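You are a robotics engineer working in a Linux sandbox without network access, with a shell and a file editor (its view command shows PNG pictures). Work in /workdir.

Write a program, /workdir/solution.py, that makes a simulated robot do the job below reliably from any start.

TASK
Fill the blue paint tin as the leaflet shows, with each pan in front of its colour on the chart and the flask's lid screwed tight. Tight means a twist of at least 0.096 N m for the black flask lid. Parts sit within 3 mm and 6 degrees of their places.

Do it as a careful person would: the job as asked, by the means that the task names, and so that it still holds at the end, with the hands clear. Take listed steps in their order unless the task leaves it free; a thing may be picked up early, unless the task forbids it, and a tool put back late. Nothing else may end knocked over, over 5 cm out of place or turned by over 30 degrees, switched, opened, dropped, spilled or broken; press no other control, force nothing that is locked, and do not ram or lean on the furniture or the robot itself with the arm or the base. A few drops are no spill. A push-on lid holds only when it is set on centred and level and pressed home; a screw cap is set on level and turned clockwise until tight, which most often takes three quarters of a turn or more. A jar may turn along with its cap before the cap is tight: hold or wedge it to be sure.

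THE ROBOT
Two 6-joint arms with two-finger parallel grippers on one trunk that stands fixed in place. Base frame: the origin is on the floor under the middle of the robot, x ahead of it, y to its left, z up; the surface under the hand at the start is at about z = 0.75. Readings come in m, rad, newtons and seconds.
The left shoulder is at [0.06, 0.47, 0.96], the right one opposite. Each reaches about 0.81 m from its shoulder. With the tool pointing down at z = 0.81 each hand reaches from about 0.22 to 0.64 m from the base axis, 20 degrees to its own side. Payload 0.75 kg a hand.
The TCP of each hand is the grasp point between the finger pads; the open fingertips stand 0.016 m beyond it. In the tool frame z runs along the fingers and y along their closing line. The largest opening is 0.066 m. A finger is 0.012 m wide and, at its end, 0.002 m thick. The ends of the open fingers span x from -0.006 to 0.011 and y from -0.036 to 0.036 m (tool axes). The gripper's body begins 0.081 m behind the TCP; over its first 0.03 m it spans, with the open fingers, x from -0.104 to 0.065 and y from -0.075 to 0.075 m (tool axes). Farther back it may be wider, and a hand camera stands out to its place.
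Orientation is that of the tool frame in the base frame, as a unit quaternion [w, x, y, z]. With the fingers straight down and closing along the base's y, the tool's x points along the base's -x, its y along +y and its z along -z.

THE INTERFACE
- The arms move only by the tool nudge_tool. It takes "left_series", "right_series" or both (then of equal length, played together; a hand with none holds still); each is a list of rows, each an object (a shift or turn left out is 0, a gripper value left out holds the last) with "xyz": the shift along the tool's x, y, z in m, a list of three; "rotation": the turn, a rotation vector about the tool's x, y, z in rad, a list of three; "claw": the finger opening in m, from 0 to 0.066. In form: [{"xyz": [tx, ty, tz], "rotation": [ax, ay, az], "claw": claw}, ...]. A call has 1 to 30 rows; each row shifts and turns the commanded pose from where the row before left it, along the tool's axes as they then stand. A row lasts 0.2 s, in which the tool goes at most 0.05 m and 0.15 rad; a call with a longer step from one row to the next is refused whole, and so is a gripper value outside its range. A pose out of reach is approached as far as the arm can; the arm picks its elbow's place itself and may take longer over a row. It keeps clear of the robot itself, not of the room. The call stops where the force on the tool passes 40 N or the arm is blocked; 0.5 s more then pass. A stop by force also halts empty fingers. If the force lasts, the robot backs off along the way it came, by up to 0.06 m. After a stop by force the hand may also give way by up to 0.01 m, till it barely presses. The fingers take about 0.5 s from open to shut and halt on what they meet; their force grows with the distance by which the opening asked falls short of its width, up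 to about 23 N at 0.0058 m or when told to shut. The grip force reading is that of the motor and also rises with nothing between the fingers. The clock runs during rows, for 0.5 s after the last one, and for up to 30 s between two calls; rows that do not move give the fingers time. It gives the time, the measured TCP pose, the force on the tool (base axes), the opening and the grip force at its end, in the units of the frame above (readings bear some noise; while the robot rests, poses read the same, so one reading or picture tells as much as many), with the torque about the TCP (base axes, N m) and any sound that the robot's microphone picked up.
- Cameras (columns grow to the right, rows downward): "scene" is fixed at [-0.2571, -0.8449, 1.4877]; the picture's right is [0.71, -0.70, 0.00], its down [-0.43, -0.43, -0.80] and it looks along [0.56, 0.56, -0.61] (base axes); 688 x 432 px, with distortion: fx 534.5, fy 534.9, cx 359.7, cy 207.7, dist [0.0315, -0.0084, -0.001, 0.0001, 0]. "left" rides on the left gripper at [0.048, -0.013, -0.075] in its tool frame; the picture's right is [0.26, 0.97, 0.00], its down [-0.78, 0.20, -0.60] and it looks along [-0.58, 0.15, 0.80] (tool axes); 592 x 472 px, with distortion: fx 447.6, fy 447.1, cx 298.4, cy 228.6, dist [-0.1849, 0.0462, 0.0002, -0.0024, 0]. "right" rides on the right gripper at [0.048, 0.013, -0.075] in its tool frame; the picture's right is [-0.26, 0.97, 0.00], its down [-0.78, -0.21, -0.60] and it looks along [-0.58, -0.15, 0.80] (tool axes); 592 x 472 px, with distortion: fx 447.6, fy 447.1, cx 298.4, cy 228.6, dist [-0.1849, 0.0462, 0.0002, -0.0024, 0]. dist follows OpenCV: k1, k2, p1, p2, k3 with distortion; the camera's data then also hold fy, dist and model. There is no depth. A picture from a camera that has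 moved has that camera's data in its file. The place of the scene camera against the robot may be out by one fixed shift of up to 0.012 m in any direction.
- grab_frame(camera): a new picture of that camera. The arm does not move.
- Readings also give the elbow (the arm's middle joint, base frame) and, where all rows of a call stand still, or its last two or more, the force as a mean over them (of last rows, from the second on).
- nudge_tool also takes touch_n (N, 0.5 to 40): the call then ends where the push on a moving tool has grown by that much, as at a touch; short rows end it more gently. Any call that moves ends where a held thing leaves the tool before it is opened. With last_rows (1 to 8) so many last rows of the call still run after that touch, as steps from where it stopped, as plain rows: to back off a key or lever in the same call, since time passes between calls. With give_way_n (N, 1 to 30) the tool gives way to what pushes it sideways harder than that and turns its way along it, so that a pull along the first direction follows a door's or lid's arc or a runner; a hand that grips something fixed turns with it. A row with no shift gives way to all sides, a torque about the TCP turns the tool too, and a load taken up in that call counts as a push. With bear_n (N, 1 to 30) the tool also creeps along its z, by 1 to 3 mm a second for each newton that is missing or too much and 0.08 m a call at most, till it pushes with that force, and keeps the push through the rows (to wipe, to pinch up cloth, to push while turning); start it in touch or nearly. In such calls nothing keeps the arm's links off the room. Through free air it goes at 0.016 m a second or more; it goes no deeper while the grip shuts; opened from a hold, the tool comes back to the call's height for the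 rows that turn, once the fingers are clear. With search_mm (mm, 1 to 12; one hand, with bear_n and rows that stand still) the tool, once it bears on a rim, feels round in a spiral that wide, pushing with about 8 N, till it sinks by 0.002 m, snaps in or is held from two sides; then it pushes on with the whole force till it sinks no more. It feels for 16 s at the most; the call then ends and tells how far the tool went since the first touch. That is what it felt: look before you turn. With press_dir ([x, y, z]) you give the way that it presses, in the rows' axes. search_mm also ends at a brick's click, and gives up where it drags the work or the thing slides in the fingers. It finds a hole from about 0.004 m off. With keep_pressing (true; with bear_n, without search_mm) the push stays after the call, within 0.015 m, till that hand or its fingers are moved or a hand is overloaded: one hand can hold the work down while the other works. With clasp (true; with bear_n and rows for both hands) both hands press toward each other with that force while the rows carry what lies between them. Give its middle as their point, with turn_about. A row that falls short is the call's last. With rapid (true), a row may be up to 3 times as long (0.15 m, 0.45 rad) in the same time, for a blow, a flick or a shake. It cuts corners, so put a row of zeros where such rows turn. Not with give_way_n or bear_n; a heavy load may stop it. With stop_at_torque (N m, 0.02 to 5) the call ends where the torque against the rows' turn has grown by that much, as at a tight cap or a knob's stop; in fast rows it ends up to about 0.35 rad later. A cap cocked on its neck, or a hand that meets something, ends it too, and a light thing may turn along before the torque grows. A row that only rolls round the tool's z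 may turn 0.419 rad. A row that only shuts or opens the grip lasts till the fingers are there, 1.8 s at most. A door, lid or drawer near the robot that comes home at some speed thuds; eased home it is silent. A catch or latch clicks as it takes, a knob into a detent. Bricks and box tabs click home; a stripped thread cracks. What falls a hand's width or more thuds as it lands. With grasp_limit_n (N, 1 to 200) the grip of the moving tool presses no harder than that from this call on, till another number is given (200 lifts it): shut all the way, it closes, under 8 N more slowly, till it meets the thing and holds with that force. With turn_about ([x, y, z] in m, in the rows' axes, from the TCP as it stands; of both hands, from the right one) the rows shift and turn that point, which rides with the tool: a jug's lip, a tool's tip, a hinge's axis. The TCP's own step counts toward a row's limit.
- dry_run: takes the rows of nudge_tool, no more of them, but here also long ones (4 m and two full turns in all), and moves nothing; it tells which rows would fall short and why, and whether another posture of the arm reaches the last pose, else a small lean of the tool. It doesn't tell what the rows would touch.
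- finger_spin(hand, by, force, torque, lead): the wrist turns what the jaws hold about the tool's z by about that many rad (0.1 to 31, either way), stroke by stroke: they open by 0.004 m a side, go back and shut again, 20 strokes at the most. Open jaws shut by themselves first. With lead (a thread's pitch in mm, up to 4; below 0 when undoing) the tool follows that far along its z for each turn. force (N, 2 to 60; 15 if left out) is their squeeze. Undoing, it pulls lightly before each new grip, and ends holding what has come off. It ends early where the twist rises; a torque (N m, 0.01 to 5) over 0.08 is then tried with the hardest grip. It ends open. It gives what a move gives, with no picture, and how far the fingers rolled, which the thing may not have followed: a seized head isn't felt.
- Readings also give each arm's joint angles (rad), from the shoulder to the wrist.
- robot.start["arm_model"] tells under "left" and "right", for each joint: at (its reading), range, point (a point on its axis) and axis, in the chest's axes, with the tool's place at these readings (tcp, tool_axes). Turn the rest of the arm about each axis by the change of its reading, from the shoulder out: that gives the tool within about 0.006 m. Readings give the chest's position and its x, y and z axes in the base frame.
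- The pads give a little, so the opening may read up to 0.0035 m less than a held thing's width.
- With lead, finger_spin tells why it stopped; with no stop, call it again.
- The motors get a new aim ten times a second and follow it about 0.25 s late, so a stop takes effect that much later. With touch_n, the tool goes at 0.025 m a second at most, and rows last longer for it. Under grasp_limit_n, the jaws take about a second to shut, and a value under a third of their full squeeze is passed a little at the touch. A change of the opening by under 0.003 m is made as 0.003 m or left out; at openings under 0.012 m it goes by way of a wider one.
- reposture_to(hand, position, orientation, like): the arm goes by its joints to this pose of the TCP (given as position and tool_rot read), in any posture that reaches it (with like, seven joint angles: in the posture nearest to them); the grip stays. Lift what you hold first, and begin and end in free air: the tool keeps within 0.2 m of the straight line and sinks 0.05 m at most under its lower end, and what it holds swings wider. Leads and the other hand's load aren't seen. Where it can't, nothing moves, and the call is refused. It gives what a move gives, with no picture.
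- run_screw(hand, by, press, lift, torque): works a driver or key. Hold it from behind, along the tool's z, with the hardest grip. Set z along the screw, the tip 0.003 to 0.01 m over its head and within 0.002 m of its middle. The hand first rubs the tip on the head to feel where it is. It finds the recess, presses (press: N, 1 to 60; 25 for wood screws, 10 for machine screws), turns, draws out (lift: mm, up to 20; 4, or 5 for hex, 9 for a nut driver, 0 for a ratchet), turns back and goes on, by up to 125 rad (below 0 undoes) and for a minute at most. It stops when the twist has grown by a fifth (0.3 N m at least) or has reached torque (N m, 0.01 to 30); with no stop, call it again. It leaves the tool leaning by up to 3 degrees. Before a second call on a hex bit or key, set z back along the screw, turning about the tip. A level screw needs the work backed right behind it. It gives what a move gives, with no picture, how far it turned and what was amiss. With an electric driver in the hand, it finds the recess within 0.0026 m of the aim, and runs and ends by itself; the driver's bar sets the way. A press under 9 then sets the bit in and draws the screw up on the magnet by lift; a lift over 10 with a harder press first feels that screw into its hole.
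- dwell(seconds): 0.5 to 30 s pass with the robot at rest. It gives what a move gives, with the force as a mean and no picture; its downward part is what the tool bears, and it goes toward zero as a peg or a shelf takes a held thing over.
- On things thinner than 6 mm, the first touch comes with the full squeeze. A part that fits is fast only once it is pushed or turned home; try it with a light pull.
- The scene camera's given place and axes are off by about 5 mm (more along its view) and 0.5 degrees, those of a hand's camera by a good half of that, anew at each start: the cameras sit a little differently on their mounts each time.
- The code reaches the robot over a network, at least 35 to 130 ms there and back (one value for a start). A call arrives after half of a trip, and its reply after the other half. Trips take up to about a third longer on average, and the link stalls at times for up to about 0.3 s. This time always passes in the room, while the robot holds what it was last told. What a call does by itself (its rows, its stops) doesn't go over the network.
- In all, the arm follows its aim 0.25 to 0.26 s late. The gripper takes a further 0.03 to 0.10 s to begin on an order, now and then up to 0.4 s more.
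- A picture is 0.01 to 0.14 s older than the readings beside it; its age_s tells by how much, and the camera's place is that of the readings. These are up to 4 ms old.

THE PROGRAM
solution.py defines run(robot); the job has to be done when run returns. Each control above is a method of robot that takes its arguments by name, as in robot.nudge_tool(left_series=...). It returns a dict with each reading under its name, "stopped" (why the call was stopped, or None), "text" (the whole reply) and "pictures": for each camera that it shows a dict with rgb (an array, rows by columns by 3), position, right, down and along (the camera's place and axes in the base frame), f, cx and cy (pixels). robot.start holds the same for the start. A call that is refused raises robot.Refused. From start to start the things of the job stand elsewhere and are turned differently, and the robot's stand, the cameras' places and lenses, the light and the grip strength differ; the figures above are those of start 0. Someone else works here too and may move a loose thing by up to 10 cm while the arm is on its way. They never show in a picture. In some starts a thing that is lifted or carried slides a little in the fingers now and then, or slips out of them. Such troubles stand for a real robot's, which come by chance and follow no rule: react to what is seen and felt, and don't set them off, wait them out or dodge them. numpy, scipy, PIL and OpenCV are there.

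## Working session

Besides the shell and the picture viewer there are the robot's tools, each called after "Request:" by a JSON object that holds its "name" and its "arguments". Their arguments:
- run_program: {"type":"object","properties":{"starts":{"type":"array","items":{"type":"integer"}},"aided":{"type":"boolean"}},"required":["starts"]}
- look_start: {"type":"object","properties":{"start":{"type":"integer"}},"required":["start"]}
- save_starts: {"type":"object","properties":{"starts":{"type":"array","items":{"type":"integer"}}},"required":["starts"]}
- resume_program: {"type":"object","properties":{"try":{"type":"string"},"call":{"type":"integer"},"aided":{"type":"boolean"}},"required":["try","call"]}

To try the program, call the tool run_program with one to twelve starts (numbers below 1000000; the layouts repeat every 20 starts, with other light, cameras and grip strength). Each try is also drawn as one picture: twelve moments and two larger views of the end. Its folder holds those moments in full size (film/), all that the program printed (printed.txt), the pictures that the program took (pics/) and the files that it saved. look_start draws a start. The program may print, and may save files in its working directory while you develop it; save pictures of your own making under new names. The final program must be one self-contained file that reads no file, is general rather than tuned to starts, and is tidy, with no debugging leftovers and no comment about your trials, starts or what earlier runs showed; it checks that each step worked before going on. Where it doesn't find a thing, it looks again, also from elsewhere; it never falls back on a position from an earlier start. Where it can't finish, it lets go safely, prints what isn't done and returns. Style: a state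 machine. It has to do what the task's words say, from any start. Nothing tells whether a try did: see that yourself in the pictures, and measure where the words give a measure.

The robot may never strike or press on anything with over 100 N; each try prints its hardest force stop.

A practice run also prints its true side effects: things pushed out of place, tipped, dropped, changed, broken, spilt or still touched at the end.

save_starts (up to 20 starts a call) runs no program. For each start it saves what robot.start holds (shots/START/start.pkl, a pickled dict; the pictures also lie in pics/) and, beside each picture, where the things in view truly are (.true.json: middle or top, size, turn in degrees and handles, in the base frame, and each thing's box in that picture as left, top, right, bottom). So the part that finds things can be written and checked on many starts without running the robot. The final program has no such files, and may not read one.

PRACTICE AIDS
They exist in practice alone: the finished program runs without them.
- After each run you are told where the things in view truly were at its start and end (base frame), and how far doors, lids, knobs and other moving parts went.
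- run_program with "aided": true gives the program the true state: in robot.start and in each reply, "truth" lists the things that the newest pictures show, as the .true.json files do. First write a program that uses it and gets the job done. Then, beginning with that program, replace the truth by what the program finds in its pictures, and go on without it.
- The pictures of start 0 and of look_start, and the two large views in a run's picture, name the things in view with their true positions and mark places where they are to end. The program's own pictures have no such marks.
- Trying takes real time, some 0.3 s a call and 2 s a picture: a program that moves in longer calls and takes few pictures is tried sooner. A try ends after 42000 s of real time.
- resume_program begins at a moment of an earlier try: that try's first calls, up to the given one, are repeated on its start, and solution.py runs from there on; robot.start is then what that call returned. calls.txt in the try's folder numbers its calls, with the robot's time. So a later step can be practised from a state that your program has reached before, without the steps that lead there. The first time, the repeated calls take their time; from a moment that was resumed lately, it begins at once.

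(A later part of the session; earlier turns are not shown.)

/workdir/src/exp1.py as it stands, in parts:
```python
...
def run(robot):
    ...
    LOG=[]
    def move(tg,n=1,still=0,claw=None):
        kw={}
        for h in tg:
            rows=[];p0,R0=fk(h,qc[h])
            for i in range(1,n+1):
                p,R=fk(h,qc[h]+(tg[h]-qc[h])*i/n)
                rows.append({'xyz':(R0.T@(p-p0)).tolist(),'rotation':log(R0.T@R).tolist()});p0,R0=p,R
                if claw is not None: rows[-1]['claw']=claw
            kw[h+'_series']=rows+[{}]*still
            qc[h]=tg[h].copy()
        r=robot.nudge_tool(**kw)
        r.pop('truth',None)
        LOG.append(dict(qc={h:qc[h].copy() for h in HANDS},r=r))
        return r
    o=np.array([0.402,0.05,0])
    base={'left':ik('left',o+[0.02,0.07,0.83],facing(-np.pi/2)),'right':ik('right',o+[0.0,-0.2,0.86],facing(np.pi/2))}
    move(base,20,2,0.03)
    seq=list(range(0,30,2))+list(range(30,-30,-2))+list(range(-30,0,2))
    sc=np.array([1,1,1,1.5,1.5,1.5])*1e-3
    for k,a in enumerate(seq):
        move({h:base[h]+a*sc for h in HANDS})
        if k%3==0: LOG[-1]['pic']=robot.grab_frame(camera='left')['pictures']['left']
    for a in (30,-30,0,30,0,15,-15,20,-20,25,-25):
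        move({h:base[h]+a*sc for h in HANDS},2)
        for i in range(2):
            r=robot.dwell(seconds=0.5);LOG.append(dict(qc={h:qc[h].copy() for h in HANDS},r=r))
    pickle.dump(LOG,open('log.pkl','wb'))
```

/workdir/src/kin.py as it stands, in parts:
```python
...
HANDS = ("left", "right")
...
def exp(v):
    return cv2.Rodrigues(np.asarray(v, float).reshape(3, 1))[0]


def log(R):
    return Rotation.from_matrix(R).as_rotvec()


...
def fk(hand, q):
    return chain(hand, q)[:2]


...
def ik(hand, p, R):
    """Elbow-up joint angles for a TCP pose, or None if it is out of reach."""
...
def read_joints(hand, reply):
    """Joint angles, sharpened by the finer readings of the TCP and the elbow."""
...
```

View /workdir/v/a.png

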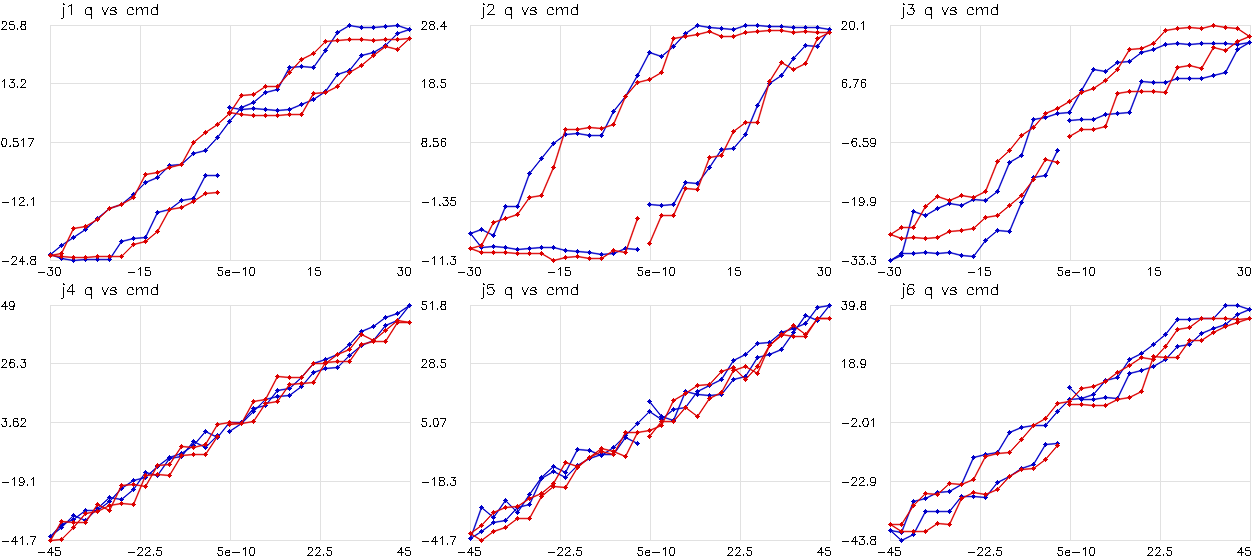

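```bash
cd /workdir; python3 - <<'E'
s=open('src/exp1.py').read()
a=s.index("    seq=list")
s=s[:a].replace("def move(tg,n=1,still=0,claw=None):","def move(tg,n=1,still=0,claw=None,**kx):").replace("r=robot.nudge_tool(**kw)","r=robot.nudge_tool(**kw,**kx)")+'''
    sc=np.array([1,1,1,1.5,1.5,1.5])*1e-3
    def tag(t): LOG[-1]['tag']=t
    a=0
    def step(d,*x,**k):
        nonlocal a
        a+=d; move({h:base[h]+a*sc for h in HANDS},*x,**k)
    step(30,2,2);tag('pre')
    for i in range(8): step(0.01);tag('tiny')
    for i in range(8): step(0.2);tag('0.2')
    for i in range(10): step(1,1,3);tag('1 still3')
    for i in range(6): step(0,1,3);tag('zero')
    step(-40,2,2);tag('pre')
    for i in range(10): step(-5,1,3);tag('-5 still3')
    for i in range(8): step(-5,5,0);tag('-5 5rows')
    step(40,2,2);tag('pre')
    for i in range(8):
        a+=5; move({'left':base['left']+a*sc},1,0,touch_n=30);tag('touch')
    for i in range(6):
        a+=5; q=base['left']+a*sc; p,R=fk('left',q); x,y,z,w=Rotation.from_matrix(R).as_quat()
        r=robot.reposture_to(hand='left',position=p.tolist(),orientation=[w,x,y,z],like=np.insert(q,2,0).tolist()); qc['left']=q
        LOG.append(dict(qc={h:qc[h].copy() for h in HANDS},r=r));tag('repost')
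    print(r['text'])
    pickle.dump(LOG,open('log.pkl','wb'))
'''
open('src/exp2.py','w').write(s)
E
cat src/kin.py src/exp2.py > solution.py
```

```text
(no output)
```

Request:
{"name": "run_program", "arguments": {"starts": [2], "aided": true}}

```text
start 2: the program ran to its end; ended at 85 s after 68 calls; force stops 0; side effects: none; picture: runs/007_start2/film.png
truly, at the start (base frame, m): yellow paint pan middle [0.383, -0.175, 0.762], turned -85.0 degrees; orange paint pan middle [0.443, 0.215, 0.762], turned -97.0 degrees; red paint pan middle [0.443, -0.115, 0.762], turned -87.0 degrees; purple paint pan middle [0.383, 0.275, 0.762], turned -90.0 degrees; blue paint pan middle [0.383, -0.115, 0.762], turned -94.0 degrees; teal paint pan middle [0.443, 0.275, 0.762], turned -82.0 degrees; green paint pan middle [0.368, 0.197, 0.762], turned 58.0 degrees; brown paint pan middle [0.443, -0.175, 0.762], turned -84.0 degrees; red travel brush middle [0.517, 0.258, 0.77], turned -32.0 degrees; square water flask middle [0.517, -0.125, 0.774], turned -90.0 degrees; black flask lid middle [0.517, -0.195, 0.763], turned -90.0 degrees; blue paint tin middle [0.402, 0.05, 0.769], turned -90.0 degrees; paint parts board middle [0.455, 0.05, 0.761], turned -90.0 degrees; paint tin lid middle [0.506, 0.05, 0.762], turned to 180.0 degrees (shut 0.0, open 180.0); paint rag middle [0.683, 0.122, 0.759], its own corners [[0.762, 0.178, 0.754], [0.776, 0.094, 0.753], [0.624, 0.027, 0.753], [0.599, 0.191, 0.754]], 80% lying open
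truly, at the end (base frame, m): yellow paint pan middle [0.383, -0.175, 0.762], turned -85.0 degrees; orange paint pan middle [0.443, 0.215, 0.762], turned -97.0 degrees; red paint pan middle [0.443, -0.115, 0.762], turned -87.0 degrees; purple paint pan middle [0.383, 0.275, 0.762], turned -90.0 degrees; blue paint pan middle [0.383, -0.115, 0.762], turned -94.0 degrees; teal paint pan middle [0.443, 0.275, 0.762], turned -82.0 degrees; green paint pan middle [0.368, 0.197, 0.762], turned 58.0 degrees; brown paint pan middle [0.443, -0.175, 0.762], turned -84.0 degrees; red travel brush middle [0.517, 0.258, 0.77], turned -32.0 degrees; square water flask middle [0.517, -0.125, 0.774], turned -90.0 degrees; black flask lid middle [0.517, -0.195, 0.763], turned -90.0 degrees; blue paint tin middle [0.402, 0.05, 0.769], turned -90.0 degrees; paint parts board middle [0.455, 0.05, 0.761], turned -90.0 degrees; paint tin lid middle [0.506, 0.05, 0.762], turned to 180.0 degrees (shut 0.0, open 180.0); eraser middle [0.65, -0.225, 0.756], turned -65.0 degrees; paint rag middle [0.683, 0.122, 0.759], its own corners [[0.762, 0.178, 0.754], [0.776, 0.094, 0.753], [0.624, 0.027, 0.753], [0.599, 0.191, 0.754]], 80% lying open
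truly, parts that move: paint tin lid turns from 0 (shut) to 180 (open) degrees: 180 at the start, 180 to 180 on the way, 180 at the end
t: 84.6
left_position: [0.3983, 0.1223, 0.8092]
left_tool_rot: [-0.042, 0.698, 0.714, -0.013]
left_ft_force: [-1.6, 0.2, 1.9]
left_wrist_torque: [-0.03, -0.11, -0.08]
left_finger_gap: 0.03
left_grip_force: 0.1
left_joint angles: [0.787, 0.698, 0.0, 1.37, 0.03, 1.159, -0.775]
left_elbow: [0.228, 0.3009, 1.1511]
right_position: [0.454, -0.155, 0.9048]
right_tool_rot: [-0.086, 0.724, -0.683, 0.039]
right_ft_force: [1.0, -0.1, 2.8]
right_wrist_torque: [-0.01, -0.05, 0.07]
right_finger_gap: 0.03
right_grip_force: 0.0
right_joint angles: [0.698, 0.457, 0.0, 1.459, -0.068, 1.044, -0.904]
right_elbow: [0.203, -0.351, 1.203]
chest position: [0.0001, 0.0001, 0.96]
chest axes: [[1.0, 0.0, 0.0], [0.0, 1.0, 0.0], [0.0, 0.0, 1.0]]
```

```bash
cd /workdir; cat > /tmp/t.py <<'E'
import sys; sys.path.insert(0,'/workdir')
from dev import *; from kin import *
L=pickle.load(open(sorted(glob.glob('runs/*/log.pkl'))[-1],'rb'))
np.set_printoptions(precision=1,floatmode='fixed')
for l in L:
    h='left';q=read_joints(h,l['r']);p,R=fk(h,q);pc,Rc=fk(h,l['qc'][h])
    print('%-10s'%l.get('tag'),l['r']['t'],(q-l['qc'][h])*1000,(p-pc)*1000,log(R@Rc.T)*1000,np.array(l['r'].get('left_mean force',[])))
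E
python3 /tmp/t.py
```

```text
None       5.0 [ 4.8 -4.8  2.3  4.1 10.0  5.0] [-3.7 -0.8  1.8] [2.5 8.0 1.9] [-9.7  8.3  1.1]
pre        6.4 [ 0.9 -6.0 -8.1 -0.0  2.3  4.5] [ 1.9 -2.6  4.9] [-8.0 -8.4  3.5] [ 0.9 -0.5  3.0]
tiny       7.2 [ 1.0 -6.1 -8.0  0.1  2.4  4.5] [ 1.8 -2.6  4.9] [-8.0 -8.2  3.4] [-0.6  0.9  2.7]
tiny       8.1 [ 1.0 -6.1 -8.0  0.0  2.4  4.5] [ 1.8 -2.6  4.9] [-8.0 -8.3  3.4] [-0.4  0.7  2.5]
tiny       8.9 [ 1.0 -6.1 -8.0  0.0  2.4  4.5] [ 1.9 -2.6  4.9] [-8.0 -8.3  3.4] [-0.6  0.5  2.6]
tiny       9.7 [ 1.0 -6.1 -8.0  0.0  2.3  4.5] [ 1.9 -2.6  4.9] [-8.0 -8.3  3.4] [-0.6  0.9  2.2]
tiny       10.6 [ 1.0 -6.1 -8.0 -0.0  2.3  4.5] [ 1.9 -2.6  4.9] [-8.0 -8.4  3.4] [-0.5  0.8  2.8]
tiny       11.4 [ 1.0 -6.1 -8.0 -0.0  2.3  4.5] [ 1.9 -2.6  4.9] [-8.1 -8.4  3.4] [-0.6  0.8  2.3]
tiny       12.2 [ 0.9 -6.1 -8.0 -0.0  2.3  4.4] [ 1.9 -2.6  5.0] [-8.1 -8.4  3.4] [-0.3  0.7  2.6]
tiny       13.0 [ 0.9 -6.1 -8.0 -0.0  2.3  4.4] [ 1.9 -2.6  5.0] [-8.1 -8.5  3.4] [-0.6  0.5  2.6]
0.2        13.8 [ 0.7 -6.3 -8.2 -0.3  2.0  4.1] [ 2.1 -2.6  5.1] [-8.4 -9.1  3.1] []
0.2        14.7 [-0.4 -3.8 -9.9  0.9  2.3  2.5] [ 2.5 -2.5  4.3] [-8.5 -7.5  3.3] []
0.2        15.5 [ -0.6  -4.0 -10.1   0.6   2.0   2.2] [ 2.7 -2.5  4.4] [-8.8 -8.1  3.0] []
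0.2        16.3 [ -0.8  -4.2 -10.3   0.3   1.7   1.9] [ 2.9 -2.5  4.6] [-9.2 -8.8  2.8] []
0.2        17.1 [ -1.0  -4.4 -10.5  -0.0   1.4   1.6] [ 3.1 -2.5  4.7] [-9.5 -9.5  2.6] []
0.2        18.0 [ -1.2  -4.6 -10.7  -0.3   1.1   1.3] [ 3.3 -2.5  4.8] [ -9.8 -10.1   2.3] []
0.2        18.8 [ -1.4  -4.8 -10.9  -0.6   0.8   1.0] [ 3.6 -2.5  5.0] [-10.2 -10.8   2.1] []
0.2        19.7 [ -1.6  -5.0 -11.1  -0.9   0.5   0.7] [ 3.8 -2.5  5.1] [-10.5 -11.5   1.9] []
1 still3   21.1 [ -1.6  -1.6 -10.7   3.4   5.8   1.0] [ 2.0 -1.9  3.5] [-6.7 -2.3  3.9] [-3.0  3.0  2.5]
1 still3   22.5 [ -2.5  -2.6 -11.6   2.0   4.4  -0.5] [ 3.1 -2.0  4.2] [-8.4 -5.5  2.7] [-1.3  1.0  3.1]
1 still3   23.9 [ -2.6  -3.7 -11.5   0.7   0.2   0.0] [ 4.0 -2.5  4.5] [-11.2 -10.0   3.0] [ 1.6 -0.8  2.7]
1 still3   25.4 [-2.3 -5.2 -8.3 -1.0 -1.8 -0.3] [ 3.7 -2.0  4.4] [-10.4 -11.3   1.6] [ 3.0 -2.0  2.6]
1 still3   26.8 [-3.1 -1.4 -9.4  2.2  4.9  0.4] [ 2.5 -1.1  3.0] [-5.6 -2.6  4.4] [-2.1  3.0  2.1]
1 still3   28.2 [-3.4 -2.4 -8.7  1.0 -1.4  0.2] [ 3.6 -1.7  3.2] [-9.5 -8.1  4.2] [ 3.2 -2.2  2.0]
1 still3   29.6 [-3.5 -3.5 -9.6  0.3  2.6  0.8] [ 3.5 -1.3  4.0] [-7.7 -7.1  4.3] [-1.6  2.7  2.2]
1 still3   31.1 [-3.4 -3.9 -9.6  1.6  0.6 -0.2] [ 3.6 -1.9  4.2] [-10.4  -7.9   4.0] [ 2.6 -2.4  2.3]
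1 still3   32.5 [-4.1 -5.1 -7.7  1.5 -3.4 -1.9] [ 4.1 -1.9  4.2] [-12.9 -10.3   3.2] [ 2.7 -2.0  2.6]
1 still3   33.9 [-4.6 -3.0 -9.3 -0.0  5.0 -0.7] [ 3.4 -0.5  3.7] [-5.5 -4.9  3.6] [-0.8  1.7  2.4]
zero       35.3 [-4.6 -3.0 -9.3 -0.0  5.0 -0.7] [ 3.4 -0.5  3.7] [-5.5 -4.9  3.6] [-0.9  1.6  2.3]
zero       36.7 [-4.6 -3.0 -9.3 -0.0  5.0 -0.7] [ 3.4 -0.5  3.7] [-5.5 -4.9  3.6] [-0.7  1.6  2.5]
zero       38.2 [-4.6 -3.0 -9.3 -0.0  5.0 -0.7] [ 3.4 -0.5  3.7] [-5.5 -4.9  3.6] [-0.7  1.7  2.3]
zero       39.6 [-4.6 -3.0 -9.3 -0.0  5.0 -0.7] [ 3.4 -0.5  3.7] [-5.5 -4.9  3.6] [-0.4  1.7  2.4]
zero       41.0 [-4.6 -2.9 -9.2 -0.0  4.8 -0.7] [ 3.4 -0.5  3.6] [-5.4 -4.9  3.6] [-0.9  1.7  2.4]
zero       42.4 [-4.6 -2.9 -9.2 -0.0  4.8 -0.7] [ 3.4 -0.5  3.6] [-5.4 -4.9  3.6] [-0.8  1.7  2.4]
pre        43.9 [ 2.3 20.4  7.4  2.6  3.5  5.4] [ -5.4   3.0 -12.1] [20.2 24.0  4.2] [-0.7  0.1 -5.0]
-5 still3  45.3 [ 3.6 22.6  4.9  4.1  6.6  2.5] [ -6.1   2.3 -12.7] [21.0 27.0  0.7] [-0.7  0.0 -5.0]
-5 still3  46.7 [ 4.3 26.0 -1.5  6.3 12.8  0.9] [ -6.2   1.4 -12.8] [21.7 30.9 -0.6] [-1.0 -0.3 -4.9]
-5 still3  48.1 [ 3.5 21.4 -0.3  6.9  2.8  7.3] [ -4.4  -0.1 -10.9] [11.6 21.8  6.7] [ 0.9 -1.7 -4.6]
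-5 still3  49.5 [ 3.9 25.6 -3.3  7.3  7.5  2.4] [ -4.8   0.0 -12.4] [15.4 26.3  1.6] [-0.3 -0.8 -4.8]
-5 still3  50.9 [ 1.5 24.9 -1.0 10.9  9.1 -4.2] [ -5.1   1.1 -12.8] [15.4 30.8 -1.1] [-0.4 -0.4 -5.0]
-5 still3  52.4 [ 5.4 24.8 -2.8  4.8  4.5  2.4] [ -4.5  -0.8 -12.2] [14.5 22.5 -1.0] [ 1.7 -2.1 -4.7]
-5 still3  53.8 [ 1.7 26.1 -3.7 10.3 12.1  3.6] [ -4.8   0.8 -12.9] [15.8 32.0  6.3] [-0.0 -0.5 -4.9]
-5 still3  55.2 [ 3.4 23.8 -0.2  6.4  5.5  3.0] [ -4.5   0.2 -12.7] [14.7 25.7  2.3] [ 1.6 -2.3 -4.5]
-5 still3  56.6 [ 4.8 20.0  3.1  2.6  5.8  3.4] [ -5.0   0.5 -11.8] [17.0 23.2 -0.2] [ 0.4 -1.0 -4.6]
-5 still3  58.0 [ 3.2 19.0  2.6  9.3  3.4  5.9] [ -4.6  -0.3 -11.2] [ 9.1 24.8  6.1] [ 2.6 -2.9 -4.1]
-5 5rows   59.7 [ 4.6 21.6  1.5  8.6  6.3  6.3] [ -5.3  -0.6 -12.5] [12.2 27.8  5.0] []
-5 5rows   61.3 [ 5.9 23.1 -0.2  4.3 -0.0  2.1] [ -4.0  -1.8 -12.6] [11.5 20.1 -2.5] []
-5 5rows   62.9 [ 1.8 23.1  2.5 11.8  1.7 -0.1] [ -4.2  -0.3 -13.7] [ 9.3 27.9  2.1] []
-5 5rows   64.5 [ 2.1 26.6 -0.6  9.4  6.9  3.0] [ -4.2   0.0 -14.9] [13.9 31.0  4.4] []
-5 5rows   66.2 [ 0.6 27.4  0.4 11.0  7.5 -7.7] [ -4.1   0.7 -15.9] [16.6 33.0 -3.9] []
-5 5rows   67.8 [ 0.8 22.5 -3.1 11.5 -0.4 -5.1] [ -2.0  -1.4 -11.7] [ 5.0 21.2 -2.4] []
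-5 5rows   69.4 [ 2.4 27.4 -5.6 10.5  3.8 -2.5] [ -2.6  -1.8 -13.9] [ 9.3 25.9 -1.3] []
-5 5rows   71.0 [ 1.1 29.3 -2.6 12.9  8.7 -4.2] [ -3.8  -0.4 -16.4] [14.1 34.6 -0.5] []
pre        72.5 [-1.1 -2.5 -4.8 -0.1 -6.3 -3.3] [ 2.6 -1.5  3.1] [ -8.5 -10.5  -2.6] [ 1.9 -1.3  3.6]
touch      73.4 [ -6.1   2.9 -10.7   1.6   4.5  -5.4] [3.5 0.9 1.7] [-2.4 -1.9  1.5] []
touch      74.3 [-6.0 -1.4 -8.5  1.7 -4.1 -9.6] [ 4.5 -0.2  3.4] [-9.2 -9.8 -3.2] []
touch      75.2 [ -4.6   6.2 -15.0   0.8   5.3  -4.0] [ 3.7 -0.2  1.1] [-2.4 -2.4  1.2] []
touch      76.0 [ -6.3   1.6 -16.1   1.1   2.8 -10.9] [ 5.3 -0.5  3.9] [-7.5 -8.5 -4.0] []
touch      76.9 [ -4.6  -0.6 -14.8   2.1  -0.5  -5.3] [ 4.9 -1.7  4.7] [-11.8 -10.6   0.1] []
touch      77.8 [ -6.2  -1.0 -12.2   3.0   0.4 -11.1] [ 4.6 -0.7  4.0] [-10.0  -7.8  -3.7] []
touch      78.7 [ -5.4   0.8 -12.2   3.1   5.4  -7.0] [ 3.5 -0.2  3.0] [-5.8 -2.6 -0.2] []
touch      79.6 [ -6.2  -1.6 -12.7   2.2   0.8 -12.1] [ 4.9 -0.8  4.4] [-10.4  -8.7  -5.0] []
repost     80.5 [-3.3  8.8 -1.4 -3.7  1.5 -1.9] [ 0.9  2.4 -4.0] [ 8.5  4.0 -0.2] []
repost     81.3 [-4.0  8.3 -1.2 -5.3  0.6 -1.1] [ 1.5  2.7 -3.8] [8.7 2.2 0.6] []
repost     82.1 [-5.0  8.3 -0.2 -3.5 -1.5 -8.6] [ 1.6  2.8 -4.1] [ 6.7  2.6 -5.1] []
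repost     82.9 [-5.0  8.5  1.9 -2.3 -2.9 -6.8] [ 1.1  2.9 -4.7] [ 6.4  4.0 -2.8] []
repost     83.8 [-5.4  7.9  2.1 -0.8 -4.4 -4.7] [ 1.3  2.6 -4.4] [4.2 3.5 0.4] []
repost     84.6 [-2.4  8.8  1.7 -2.6 -0.9 -4.6] [-0.0  2.3 -4.7] [ 8.0  5.3 -3.4] []
```

```bash
cd /workdir; python3 - <<'E'
s=open('src/exp2.py').read()
a=s.index("    step(30,2,2);tag('pre')")
s=s[:a]+'''
    step(-30,2,2)
    step(30,4,2);tag('pre')
    for d,n in ((0.05,30),(0.1,20),(0.15,15),(0.2,10),(0.3,7),(0.5,4)):
        for i in range(6): step(d*n,n,0);tag(f'{d}x{n}')
        step(-42,2,0);step(30,4,2);tag('pre')
    for i in range(25): step(0.2);tag('0.2')
    pickle.dump(LOG,open('log.pkl','wb'))
'''
open('src/exp3.py','w').write(s)
E
cat src/kin.py src/exp3.py > solution.py
```

```text
(no output)
```

Request:
{"name": "run_program", "arguments": {"starts": [2], "aided": true}}

```text
start 2: the program ran to its end; ended at 172 s after 76 calls; force stops 0; side effects: none; picture: runs/008_start2/film.png
truly, at the start (base frame, m): yellow paint pan middle [0.383, -0.175, 0.762], turned -85.0 degrees; orange paint pan middle [0.443, 0.215, 0.762], turned -97.0 degrees; red paint pan middle [0.443, -0.115, 0.762], turned -87.0 degrees; purple paint pan middle [0.383, 0.275, 0.762], turned -90.0 degrees; blue paint pan middle [0.383, -0.115, 0.762], turned -94.0 degrees; teal paint pan middle [0.443, 0.275, 0.762], turned -82.0 degrees; green paint pan middle [0.368, 0.197, 0.762], turned 58.0 degrees; brown paint pan middle [0.443, -0.175, 0.762], turned -84.0 degrees; red travel brush middle [0.517, 0.258, 0.77], turned -32.0 degrees; square water flask middle [0.517, -0.125, 0.774], turned -90.0 degrees; black flask lid middle [0.517, -0.195, 0.763], turned -90.0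 degrees; blue paint tin middle [0.402, 0.05, 0.769], turned -90.0 degrees; paint parts board middle [0.455, 0.05, 0.761], turned -90.0 degrees; paint tin lid middle [0.506, 0.05, 0.762], turned to 180.0 degrees (shut 0.0, open 180.0); paint rag middle [0.683, 0.122, 0.759], its own corners [[0.762, 0.178, 0.754], [0.776, 0.094, 0.753], [0.624, 0.027, 0.753], [0.599, 0.191, 0.754]], 80% lying open
truly, at the end (base frame, m): yellow paint pan middle [0.383, -0.175, 0.762], turned -85.0 degrees; orange paint pan middle [0.443, 0.215, 0.762], turned -97.0 degrees; red paint pan middle [0.443, -0.115, 0.762], turned -87.0 degrees; purple paint pan middle [0.383, 0.275, 0.762], turned -90.0 degrees; blue paint pan middle [0.383, -0.115, 0.762], turned -94.0 degrees; teal paint pan middle [0.443, 0.275, 0.762], turned -82.0 degrees; green paint pan middle [0.368, 0.197, 0.762], turned 58.0 degrees; brown paint pan middle [0.443, -0.175, 0.762], turned -84.0 degrees; red travel brush middle [0.517, 0.258, 0.77], turned -32.0 degrees; square water flask middle [0.517, -0.125, 0.774], turned -90.0 degrees; black flask lid middle [0.517, -0.195, 0.763], turned -90.0 degrees; blue paint tin middle [0.402, 0.05, 0.769], turned -90.0 degrees; paint parts board middle [0.455, 0.05, 0.761], turned -90.0 degrees; paint tin lid middle [0.506, 0.05, 0.762], turned to 180.0 degrees (shut 0.0, open 180.0); paint rag middle [0.683, 0.122, 0.759], its own corners [[0.762, 0.178, 0.754], [0.776, 0.094, 0.753], [0.624, 0.027, 0.753], [0.599, 0.191, 0.754]], 80% lying open; eraser middle [0.65, -0.225, 0.756], turned -65.0 degrees
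truly, parts that move: paint tin lid turns from 0 (shut) to 180 (open) degrees: 180 at the start, 180 to 180 on the way, 180 at the end
```

```bash
cd /workdir; cat > /tmp/t.py <<'E'
import sys; sys.path.insert(0,'/workdir')
from dev import *; from kin import *
L=pickle.load(open(sorted(glob.glob('runs/*/log.pkl'))[-1],'rb'))
np.set_printoptions(precision=1,floatmode='fixed')
for l in L:
    if l.get('tag'): print('%-8s'%l.get('tag'),*[(read_joints(h,l['r'])-l['qc'][h])*1000 for h in HANDS])
E
python3 /tmp/t.py
```

```text
pre      [-4.8 -5.4 -6.9  2.6  5.2 -7.6] [-5.8 -8.9 -6.5  0.4  1.6 -3.3]
0.05x30  [-2.7 -5.4 -3.7  0.4  1.9 -6.6] [-3.5 -6.6 -1.6 -2.3 -1.5 -6.2]
0.05x30  [-1.8 -8.5  6.6  3.2 -5.0 -7.0] [-4.8 -8.2  2.3  6.2 -3.7 -8.0]
0.05x30  [-1.0 -9.2 10.5  5.7 -4.4 -9.1] [ -2.7 -10.2  10.7   3.9  -7.3  -8.2]
0.05x30  [  1.8 -11.7  19.7   8.2  -8.0  -9.3] [  1.5 -12.2  13.3   2.2  -4.8  -7.0]
0.05x30  [  2.5 -12.8  23.3   9.9  -4.0 -10.2] [  3.3 -12.4  18.2   5.2  -4.5  -6.5]
0.05x30  [  5.5 -14.5  27.4   7.8  -9.2 -10.1] [  3.4 -16.7  24.6  14.0 -10.8  -7.9]
pre      [  3.7 -40.3  29.8  13.3 -13.1  -8.9] [  1.4 -40.8  22.9  11.1  -4.9 -14.6]
0.1x20   [  2.9 -39.2  37.3  12.8 -11.7  -8.4] [  1.2 -38.2  25.4   8.7  -8.1 -14.6]
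0.1x20   [  4.6 -36.2  34.5   8.5  -8.6  -6.7] [  1.7 -37.0  29.2  12.5  -6.5 -14.8]
0.1x20   [  3.7 -37.0  32.8  11.2  -9.0  -7.3] [  1.1 -35.8  27.5  10.4  -5.1  -7.5]
0.1x20   [  3.8 -36.9  32.3   8.3 -10.6  -5.9] [  1.6 -34.4  26.5   7.9  -9.6  -7.8]
0.1x20   [  3.9 -33.4  29.6  12.1 -12.2  -7.0] [  4.9 -36.2  28.0   4.8 -14.2  -6.3]
0.1x20   [  4.1 -33.0  28.8   8.8 -12.9  -7.2] [  3.9 -34.9  28.9   8.8 -15.8  -7.8]
pre      [  0.1 -35.1  24.5   9.2 -10.1  -4.4] [  0.7 -31.5  20.9   4.5  -9.8  -3.1]
0.15x15  [  2.5 -35.8  30.7  12.2 -18.2  -4.7] [  2.1 -32.4  29.4  10.5  -9.5  -2.0]
0.15x15  [  4.9 -37.8  35.1  14.8 -15.4  -0.8] [  4.5 -34.4  31.5   6.9 -13.4  -2.2]
0.15x15  [  5.1 -36.8  38.1  12.1 -19.2  -1.5] [  4.7 -36.8  33.4  12.0 -12.4  -3.9]
0.15x15  [  5.0 -39.0  41.0  14.5 -17.1  -2.7] [  5.2 -39.8  34.7   8.8 -16.7  -4.9]
0.15x15  [  6.2 -42.1  41.1  10.7 -15.8  -1.7] [  5.5 -39.7  39.5  13.7 -12.6  -5.3]
0.15x15  [  5.2 -43.1  42.7  14.3 -20.9  -4.7] [  6.5 -41.9  42.7  10.9 -17.7  -5.2]
pre      [  6.9 -47.0  48.4  14.5 -23.7  -3.5] [  5.1 -49.4  47.4  11.6 -24.5  -8.8]
0.2x10   [  8.8 -45.4  49.6  11.6 -23.4   5.7] [  8.5 -46.2  47.3   8.4 -16.7   3.4]
0.2x10   [  6.3 -44.4  47.0  15.9 -23.2   2.3] [  6.6 -44.6  44.4   7.0 -16.5   1.9]
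0.2x10   [  7.3 -41.0  46.4  13.0 -20.2   1.7] [  5.4 -46.1  41.9  12.7 -12.3  -0.6]
0.2x10   [  7.1 -41.9  44.5  14.6 -22.3   1.0] [  6.5 -48.9  44.5   9.1 -17.2  -0.5]
0.2x10   [  6.3 -38.9  45.5  11.9 -15.6  -1.6] [  5.9 -45.2  42.3   7.0  -6.1  -1.8]
0.2x10   [  7.2 -38.1  42.9  14.8 -22.1  -1.6] [  7.3 -46.1  40.4  10.4  -2.5  -1.7]
pre      [  5.6 -38.3  37.0  11.5 -18.1  -1.1] [  5.4 -45.8  32.0  11.4  -2.9  -8.6]
0.3x7    [  3.4 -40.3  42.0  15.2 -23.0  -4.4] [  6.5 -48.9  39.2   8.9  -6.5  -7.6]
0.3x7    [  4.6 -38.2  44.4  11.8 -16.1  -6.7] [  6.0 -49.1  37.7  11.6  -5.7  -8.8]
0.3x7    [  5.3 -37.7  40.9  14.5 -18.7  -5.1] [  5.5 -49.6  38.2  10.2  -8.3  -8.1]
0.3x7    [  4.3 -39.3  38.9  11.5 -18.6  -6.6] [  7.0 -51.2  39.9   6.3 -12.6  -7.9]
0.3x7    [  4.7 -37.6  37.2  13.8 -16.1  -6.8] [  4.0 -49.1  38.6  11.4  -0.7  -4.1]
0.3x7    [  5.6 -35.7  36.1   9.5 -14.6  -5.6] [  4.5 -49.6  39.7   8.1  -8.5  -5.0]
pre      [  5.9 -36.4  36.7   8.4 -15.1  -3.0] [  4.5 -51.8  37.7   5.0  -4.2  -6.3]
0.5x4    [  4.6 -38.9  39.7  11.4 -20.2  -4.4] [  4.3 -50.9  37.7  10.9  -5.4  -7.2]
0.5x4    [  3.6 -38.8  38.1  15.2 -14.9  -4.7] [  5.0 -51.0  39.3   7.3  -9.2  -6.7]
0.5x4    [  5.2 -38.4  35.1  11.5 -13.7  -4.4] [  5.0 -50.1  38.2  11.9  -8.2  -7.3]
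0.5x4    [  3.6 -38.6  35.8  13.9 -17.0  -5.8] [  3.4 -48.8  37.4   9.0  -8.9 -10.1]
0.5x4    [  3.9 -36.9  40.2  10.6 -10.4  -6.7] [  4.3 -48.1  39.8   5.9  -3.9  -7.2]
0.5x4    [  1.9 -39.0  38.4  12.2 -13.3 -10.5] [  4.0 -49.7  38.2  11.6  -5.5 -10.5]
pre      [  1.5 -40.1  38.6   9.6 -20.9  -9.1] [  4.6 -44.8  30.5  11.0  -3.4  -7.3]
0.2      [  1.3 -40.3  38.4   9.3 -21.2  -9.4] [  4.4 -45.0  30.3  10.7  -3.7  -7.6]
0.2      [  1.1 -40.5  38.2   9.0 -21.5  -9.7] [  4.3 -45.3  31.3  10.4  -3.6  -7.9]
0.2      [  2.8 -39.4  38.0   9.4 -21.1  -7.0] [  4.1 -45.5  31.1  10.1  -3.9  -8.2]
0.2      [  2.3 -35.2  37.0  16.7  -8.4  -7.6] [  3.6 -45.8  35.0   9.6  -6.0  -8.5]
0.2      [  2.6 -31.7  36.8  15.3  -8.2  -7.5] [  3.4 -46.0  34.8   9.3  -6.3  -8.8]
0.2      [  2.4 -31.9  36.6  15.0  -8.5  -7.8] [  3.2 -46.2  34.6   9.0  -6.6  -9.1]
0.2      [  2.2 -32.2  36.7  14.7 -10.0  -8.1] [  3.0 -46.3  34.2   8.7  -3.7  -9.4]
0.2      [  2.0 -32.4  36.5  14.4 -10.3  -8.4] [  2.8 -46.5  34.3   8.4  -5.3  -9.7]
0.2      [  1.8 -32.6  36.3  14.1 -10.6  -8.7] [  2.6 -46.7  34.1   8.1  -5.6 -10.0]
0.2      [  1.6 -32.8  36.1  13.8 -10.9  -9.0] [  2.4 -46.9  33.9   7.8  -5.9 -10.3]
0.2      [  1.4 -33.0  35.9  13.5 -13.3  -9.3] [  2.2 -47.1  33.7   7.5  -6.2 -10.6]
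0.2      [  1.4 -33.0  35.7  13.4 -15.2  -9.6] [  3.8 -47.3  38.7   7.5  -8.1  -9.7]
0.2      [  1.2 -33.2  35.5  13.1 -15.5  -9.9] [  3.6 -47.5  38.5   7.2  -8.4 -10.0]
0.2      [  1.1 -33.7  38.6  12.8 -19.9 -10.2] [  3.4 -47.7  38.1   6.9  -5.4 -10.3]
0.2      [  0.8 -33.7  38.3  12.5 -20.0 -10.5] [  3.2 -47.9  37.9   6.6  -5.7 -10.6]
0.2      [  3.6 -33.8  37.9  12.6 -13.9  -6.7] [  3.0 -48.1  37.7   6.3  -6.0 -10.9]
0.2      [  3.4 -34.0  37.7  12.3 -14.2  -7.0] [  2.8 -48.3  37.5   6.0  -6.3 -11.2]
0.2      [  3.2 -34.2  37.5  12.0 -14.5  -7.3] [  6.1 -48.5  36.8   4.8  -6.3  -8.7]
0.2      [  3.0 -34.4  37.3  11.7 -14.8  -7.6] [  5.9 -48.7  36.6   4.5  -6.6  -9.0]
0.2      [  2.8 -34.6  37.1  11.4 -15.1  -7.9] [  5.7 -48.9  36.4   4.2  -6.9  -9.3]
0.2      [  3.3 -34.8  36.9  11.7 -15.4  -8.0] [  5.7 -48.9  36.6  12.2  -2.1  -9.8]
0.2      [  2.7 -35.1  36.9  11.1 -18.1  -8.4] [  4.8 -47.6  36.5  12.6  -1.7 -10.5]
0.2      [  3.5 -34.4  37.1  16.1 -17.5  -5.8] [  4.6 -47.8  36.3  12.3  -2.0 -10.8]
0.2      [  3.3 -34.5  37.0  15.8 -17.9  -6.1] [  4.4 -48.0  36.1  12.0  -2.3 -11.1]
0.2      [  3.0 -34.8  36.9  15.8 -18.2  -7.6] [  4.2 -48.2  35.9  11.7  -2.6 -11.4]
```

```bash
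cd /workdir; cat > /tmp/t.py <<'E'
import sys; sys.path.insert(0,'/workdir')
from dev import *; from kin import *
L=pickle.load(open('runs/008_start2/log.pkl','rb'))
np.set_printoptions(precision=1,floatmode='fixed')
ns=[20,2,4]
for d,n in ((0.05,30),(0.1,20),(0.15,15),(0.2,10),(0.3,7),(0.5,4)): ns+=[n]*6+[2,4]
ns+=[1]*25
st=pickle.load(open('shots/2/start.pkl','rb'))
for dx,dr in ((9,9),(4,9),(4,4),(4,3),(3,3),(5,3),(9,3)):
  for h in HANDS:
    q0=read_joints(h,st);P,RR=fk(h,q0);E=[]
    for l,n in zip(L,ns):
        p0,R0=fk(h,q0)
        for i in range(1,n+1):
            p,R=fk(h,q0+(l['qc'][h]-q0)*i/n)
            P=P+RR@np.round(R0.T@(p-p0),dx);RR=RR@exp(np.round(log(R0.T@R),dr));p0,R0=p,R
        q0=l['qc'][h]
        if l.get('tag'):E.append((read_joints(h,l['r'])-ik(h,P,RR))*1000)
    print(dx,dr,h,np.mean(E,0),np.std(E,0))
E
python3 /tmp/t.py
```

```text
9 9 left [  3.3 -34.2  35.1  11.8 -14.6  -6.1] [ 2.3  9.0 10.0  3.2  5.8  3.3]
9 9 right [  3.7 -41.7  33.0   8.6  -7.4  -7.5] [ 2.6 11.6 10.2  3.1  4.8  3.5]
4 9 left [ -7.2  -6.3  -1.6  11.7  -5.8 -16.6] [1.1 5.0 3.0 3.1 4.4 2.9]
4 9 right [ -8.5  -6.9  -1.9   8.4  -7.2 -19.6] [1.3 4.6 3.0 3.1 3.1 4.3]
4 4 left [ -8.1  -6.5  -1.1  13.9  -6.2 -24.3] [1.4 4.6 4.3 3.9 6.0 3.7]
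4 4 right [ -8.9  -5.6  -4.1   9.3  -4.1 -25.6] [1.3 4.1 4.6 3.2 5.7 5.0]
4 3 left [  6.5  26.7 -64.6 -26.5  77.1  51.9] [12.7  7.2 16.9 36.1 22.6 49.3]
4 3 right [  5.4  23.8 -56.8 -27.6  69.2  43.7] [14.0  6.8 14.3 36.8 20.1 46.8]
3 3 left [  82.7  -54.4  191.7  -25.4 -101.7  117.9] [ 41.1  28.5 104.7  33.9  74.5  70.0]
3 3 right [  66.0  -47.8  187.2  -26.1 -105.9   94.6] [ 38.5  24.0 100.6  34.5  76.9  63.8]
5 3 left [ 18.7  -1.4 -30.0 -26.9  70.1  63.9] [13.3  5.6 12.2 36.0 20.4 49.8]
5 3 right [ 19.1 -11.0 -22.1 -28.3  68.8  57.7] [15.0  7.4  9.3 36.9 19.4 48.1]
9 3 left [ 17.2  -0.2 -29.5 -26.8  68.5  62.2] [13.0  5.6 11.8 36.0 19.8 49.4]
9 3 right [ 17.4 -10.8 -22.0 -28.2  68.5  56.0] [14.8  7.4  9.4 36.9 19.6 47.8]
```

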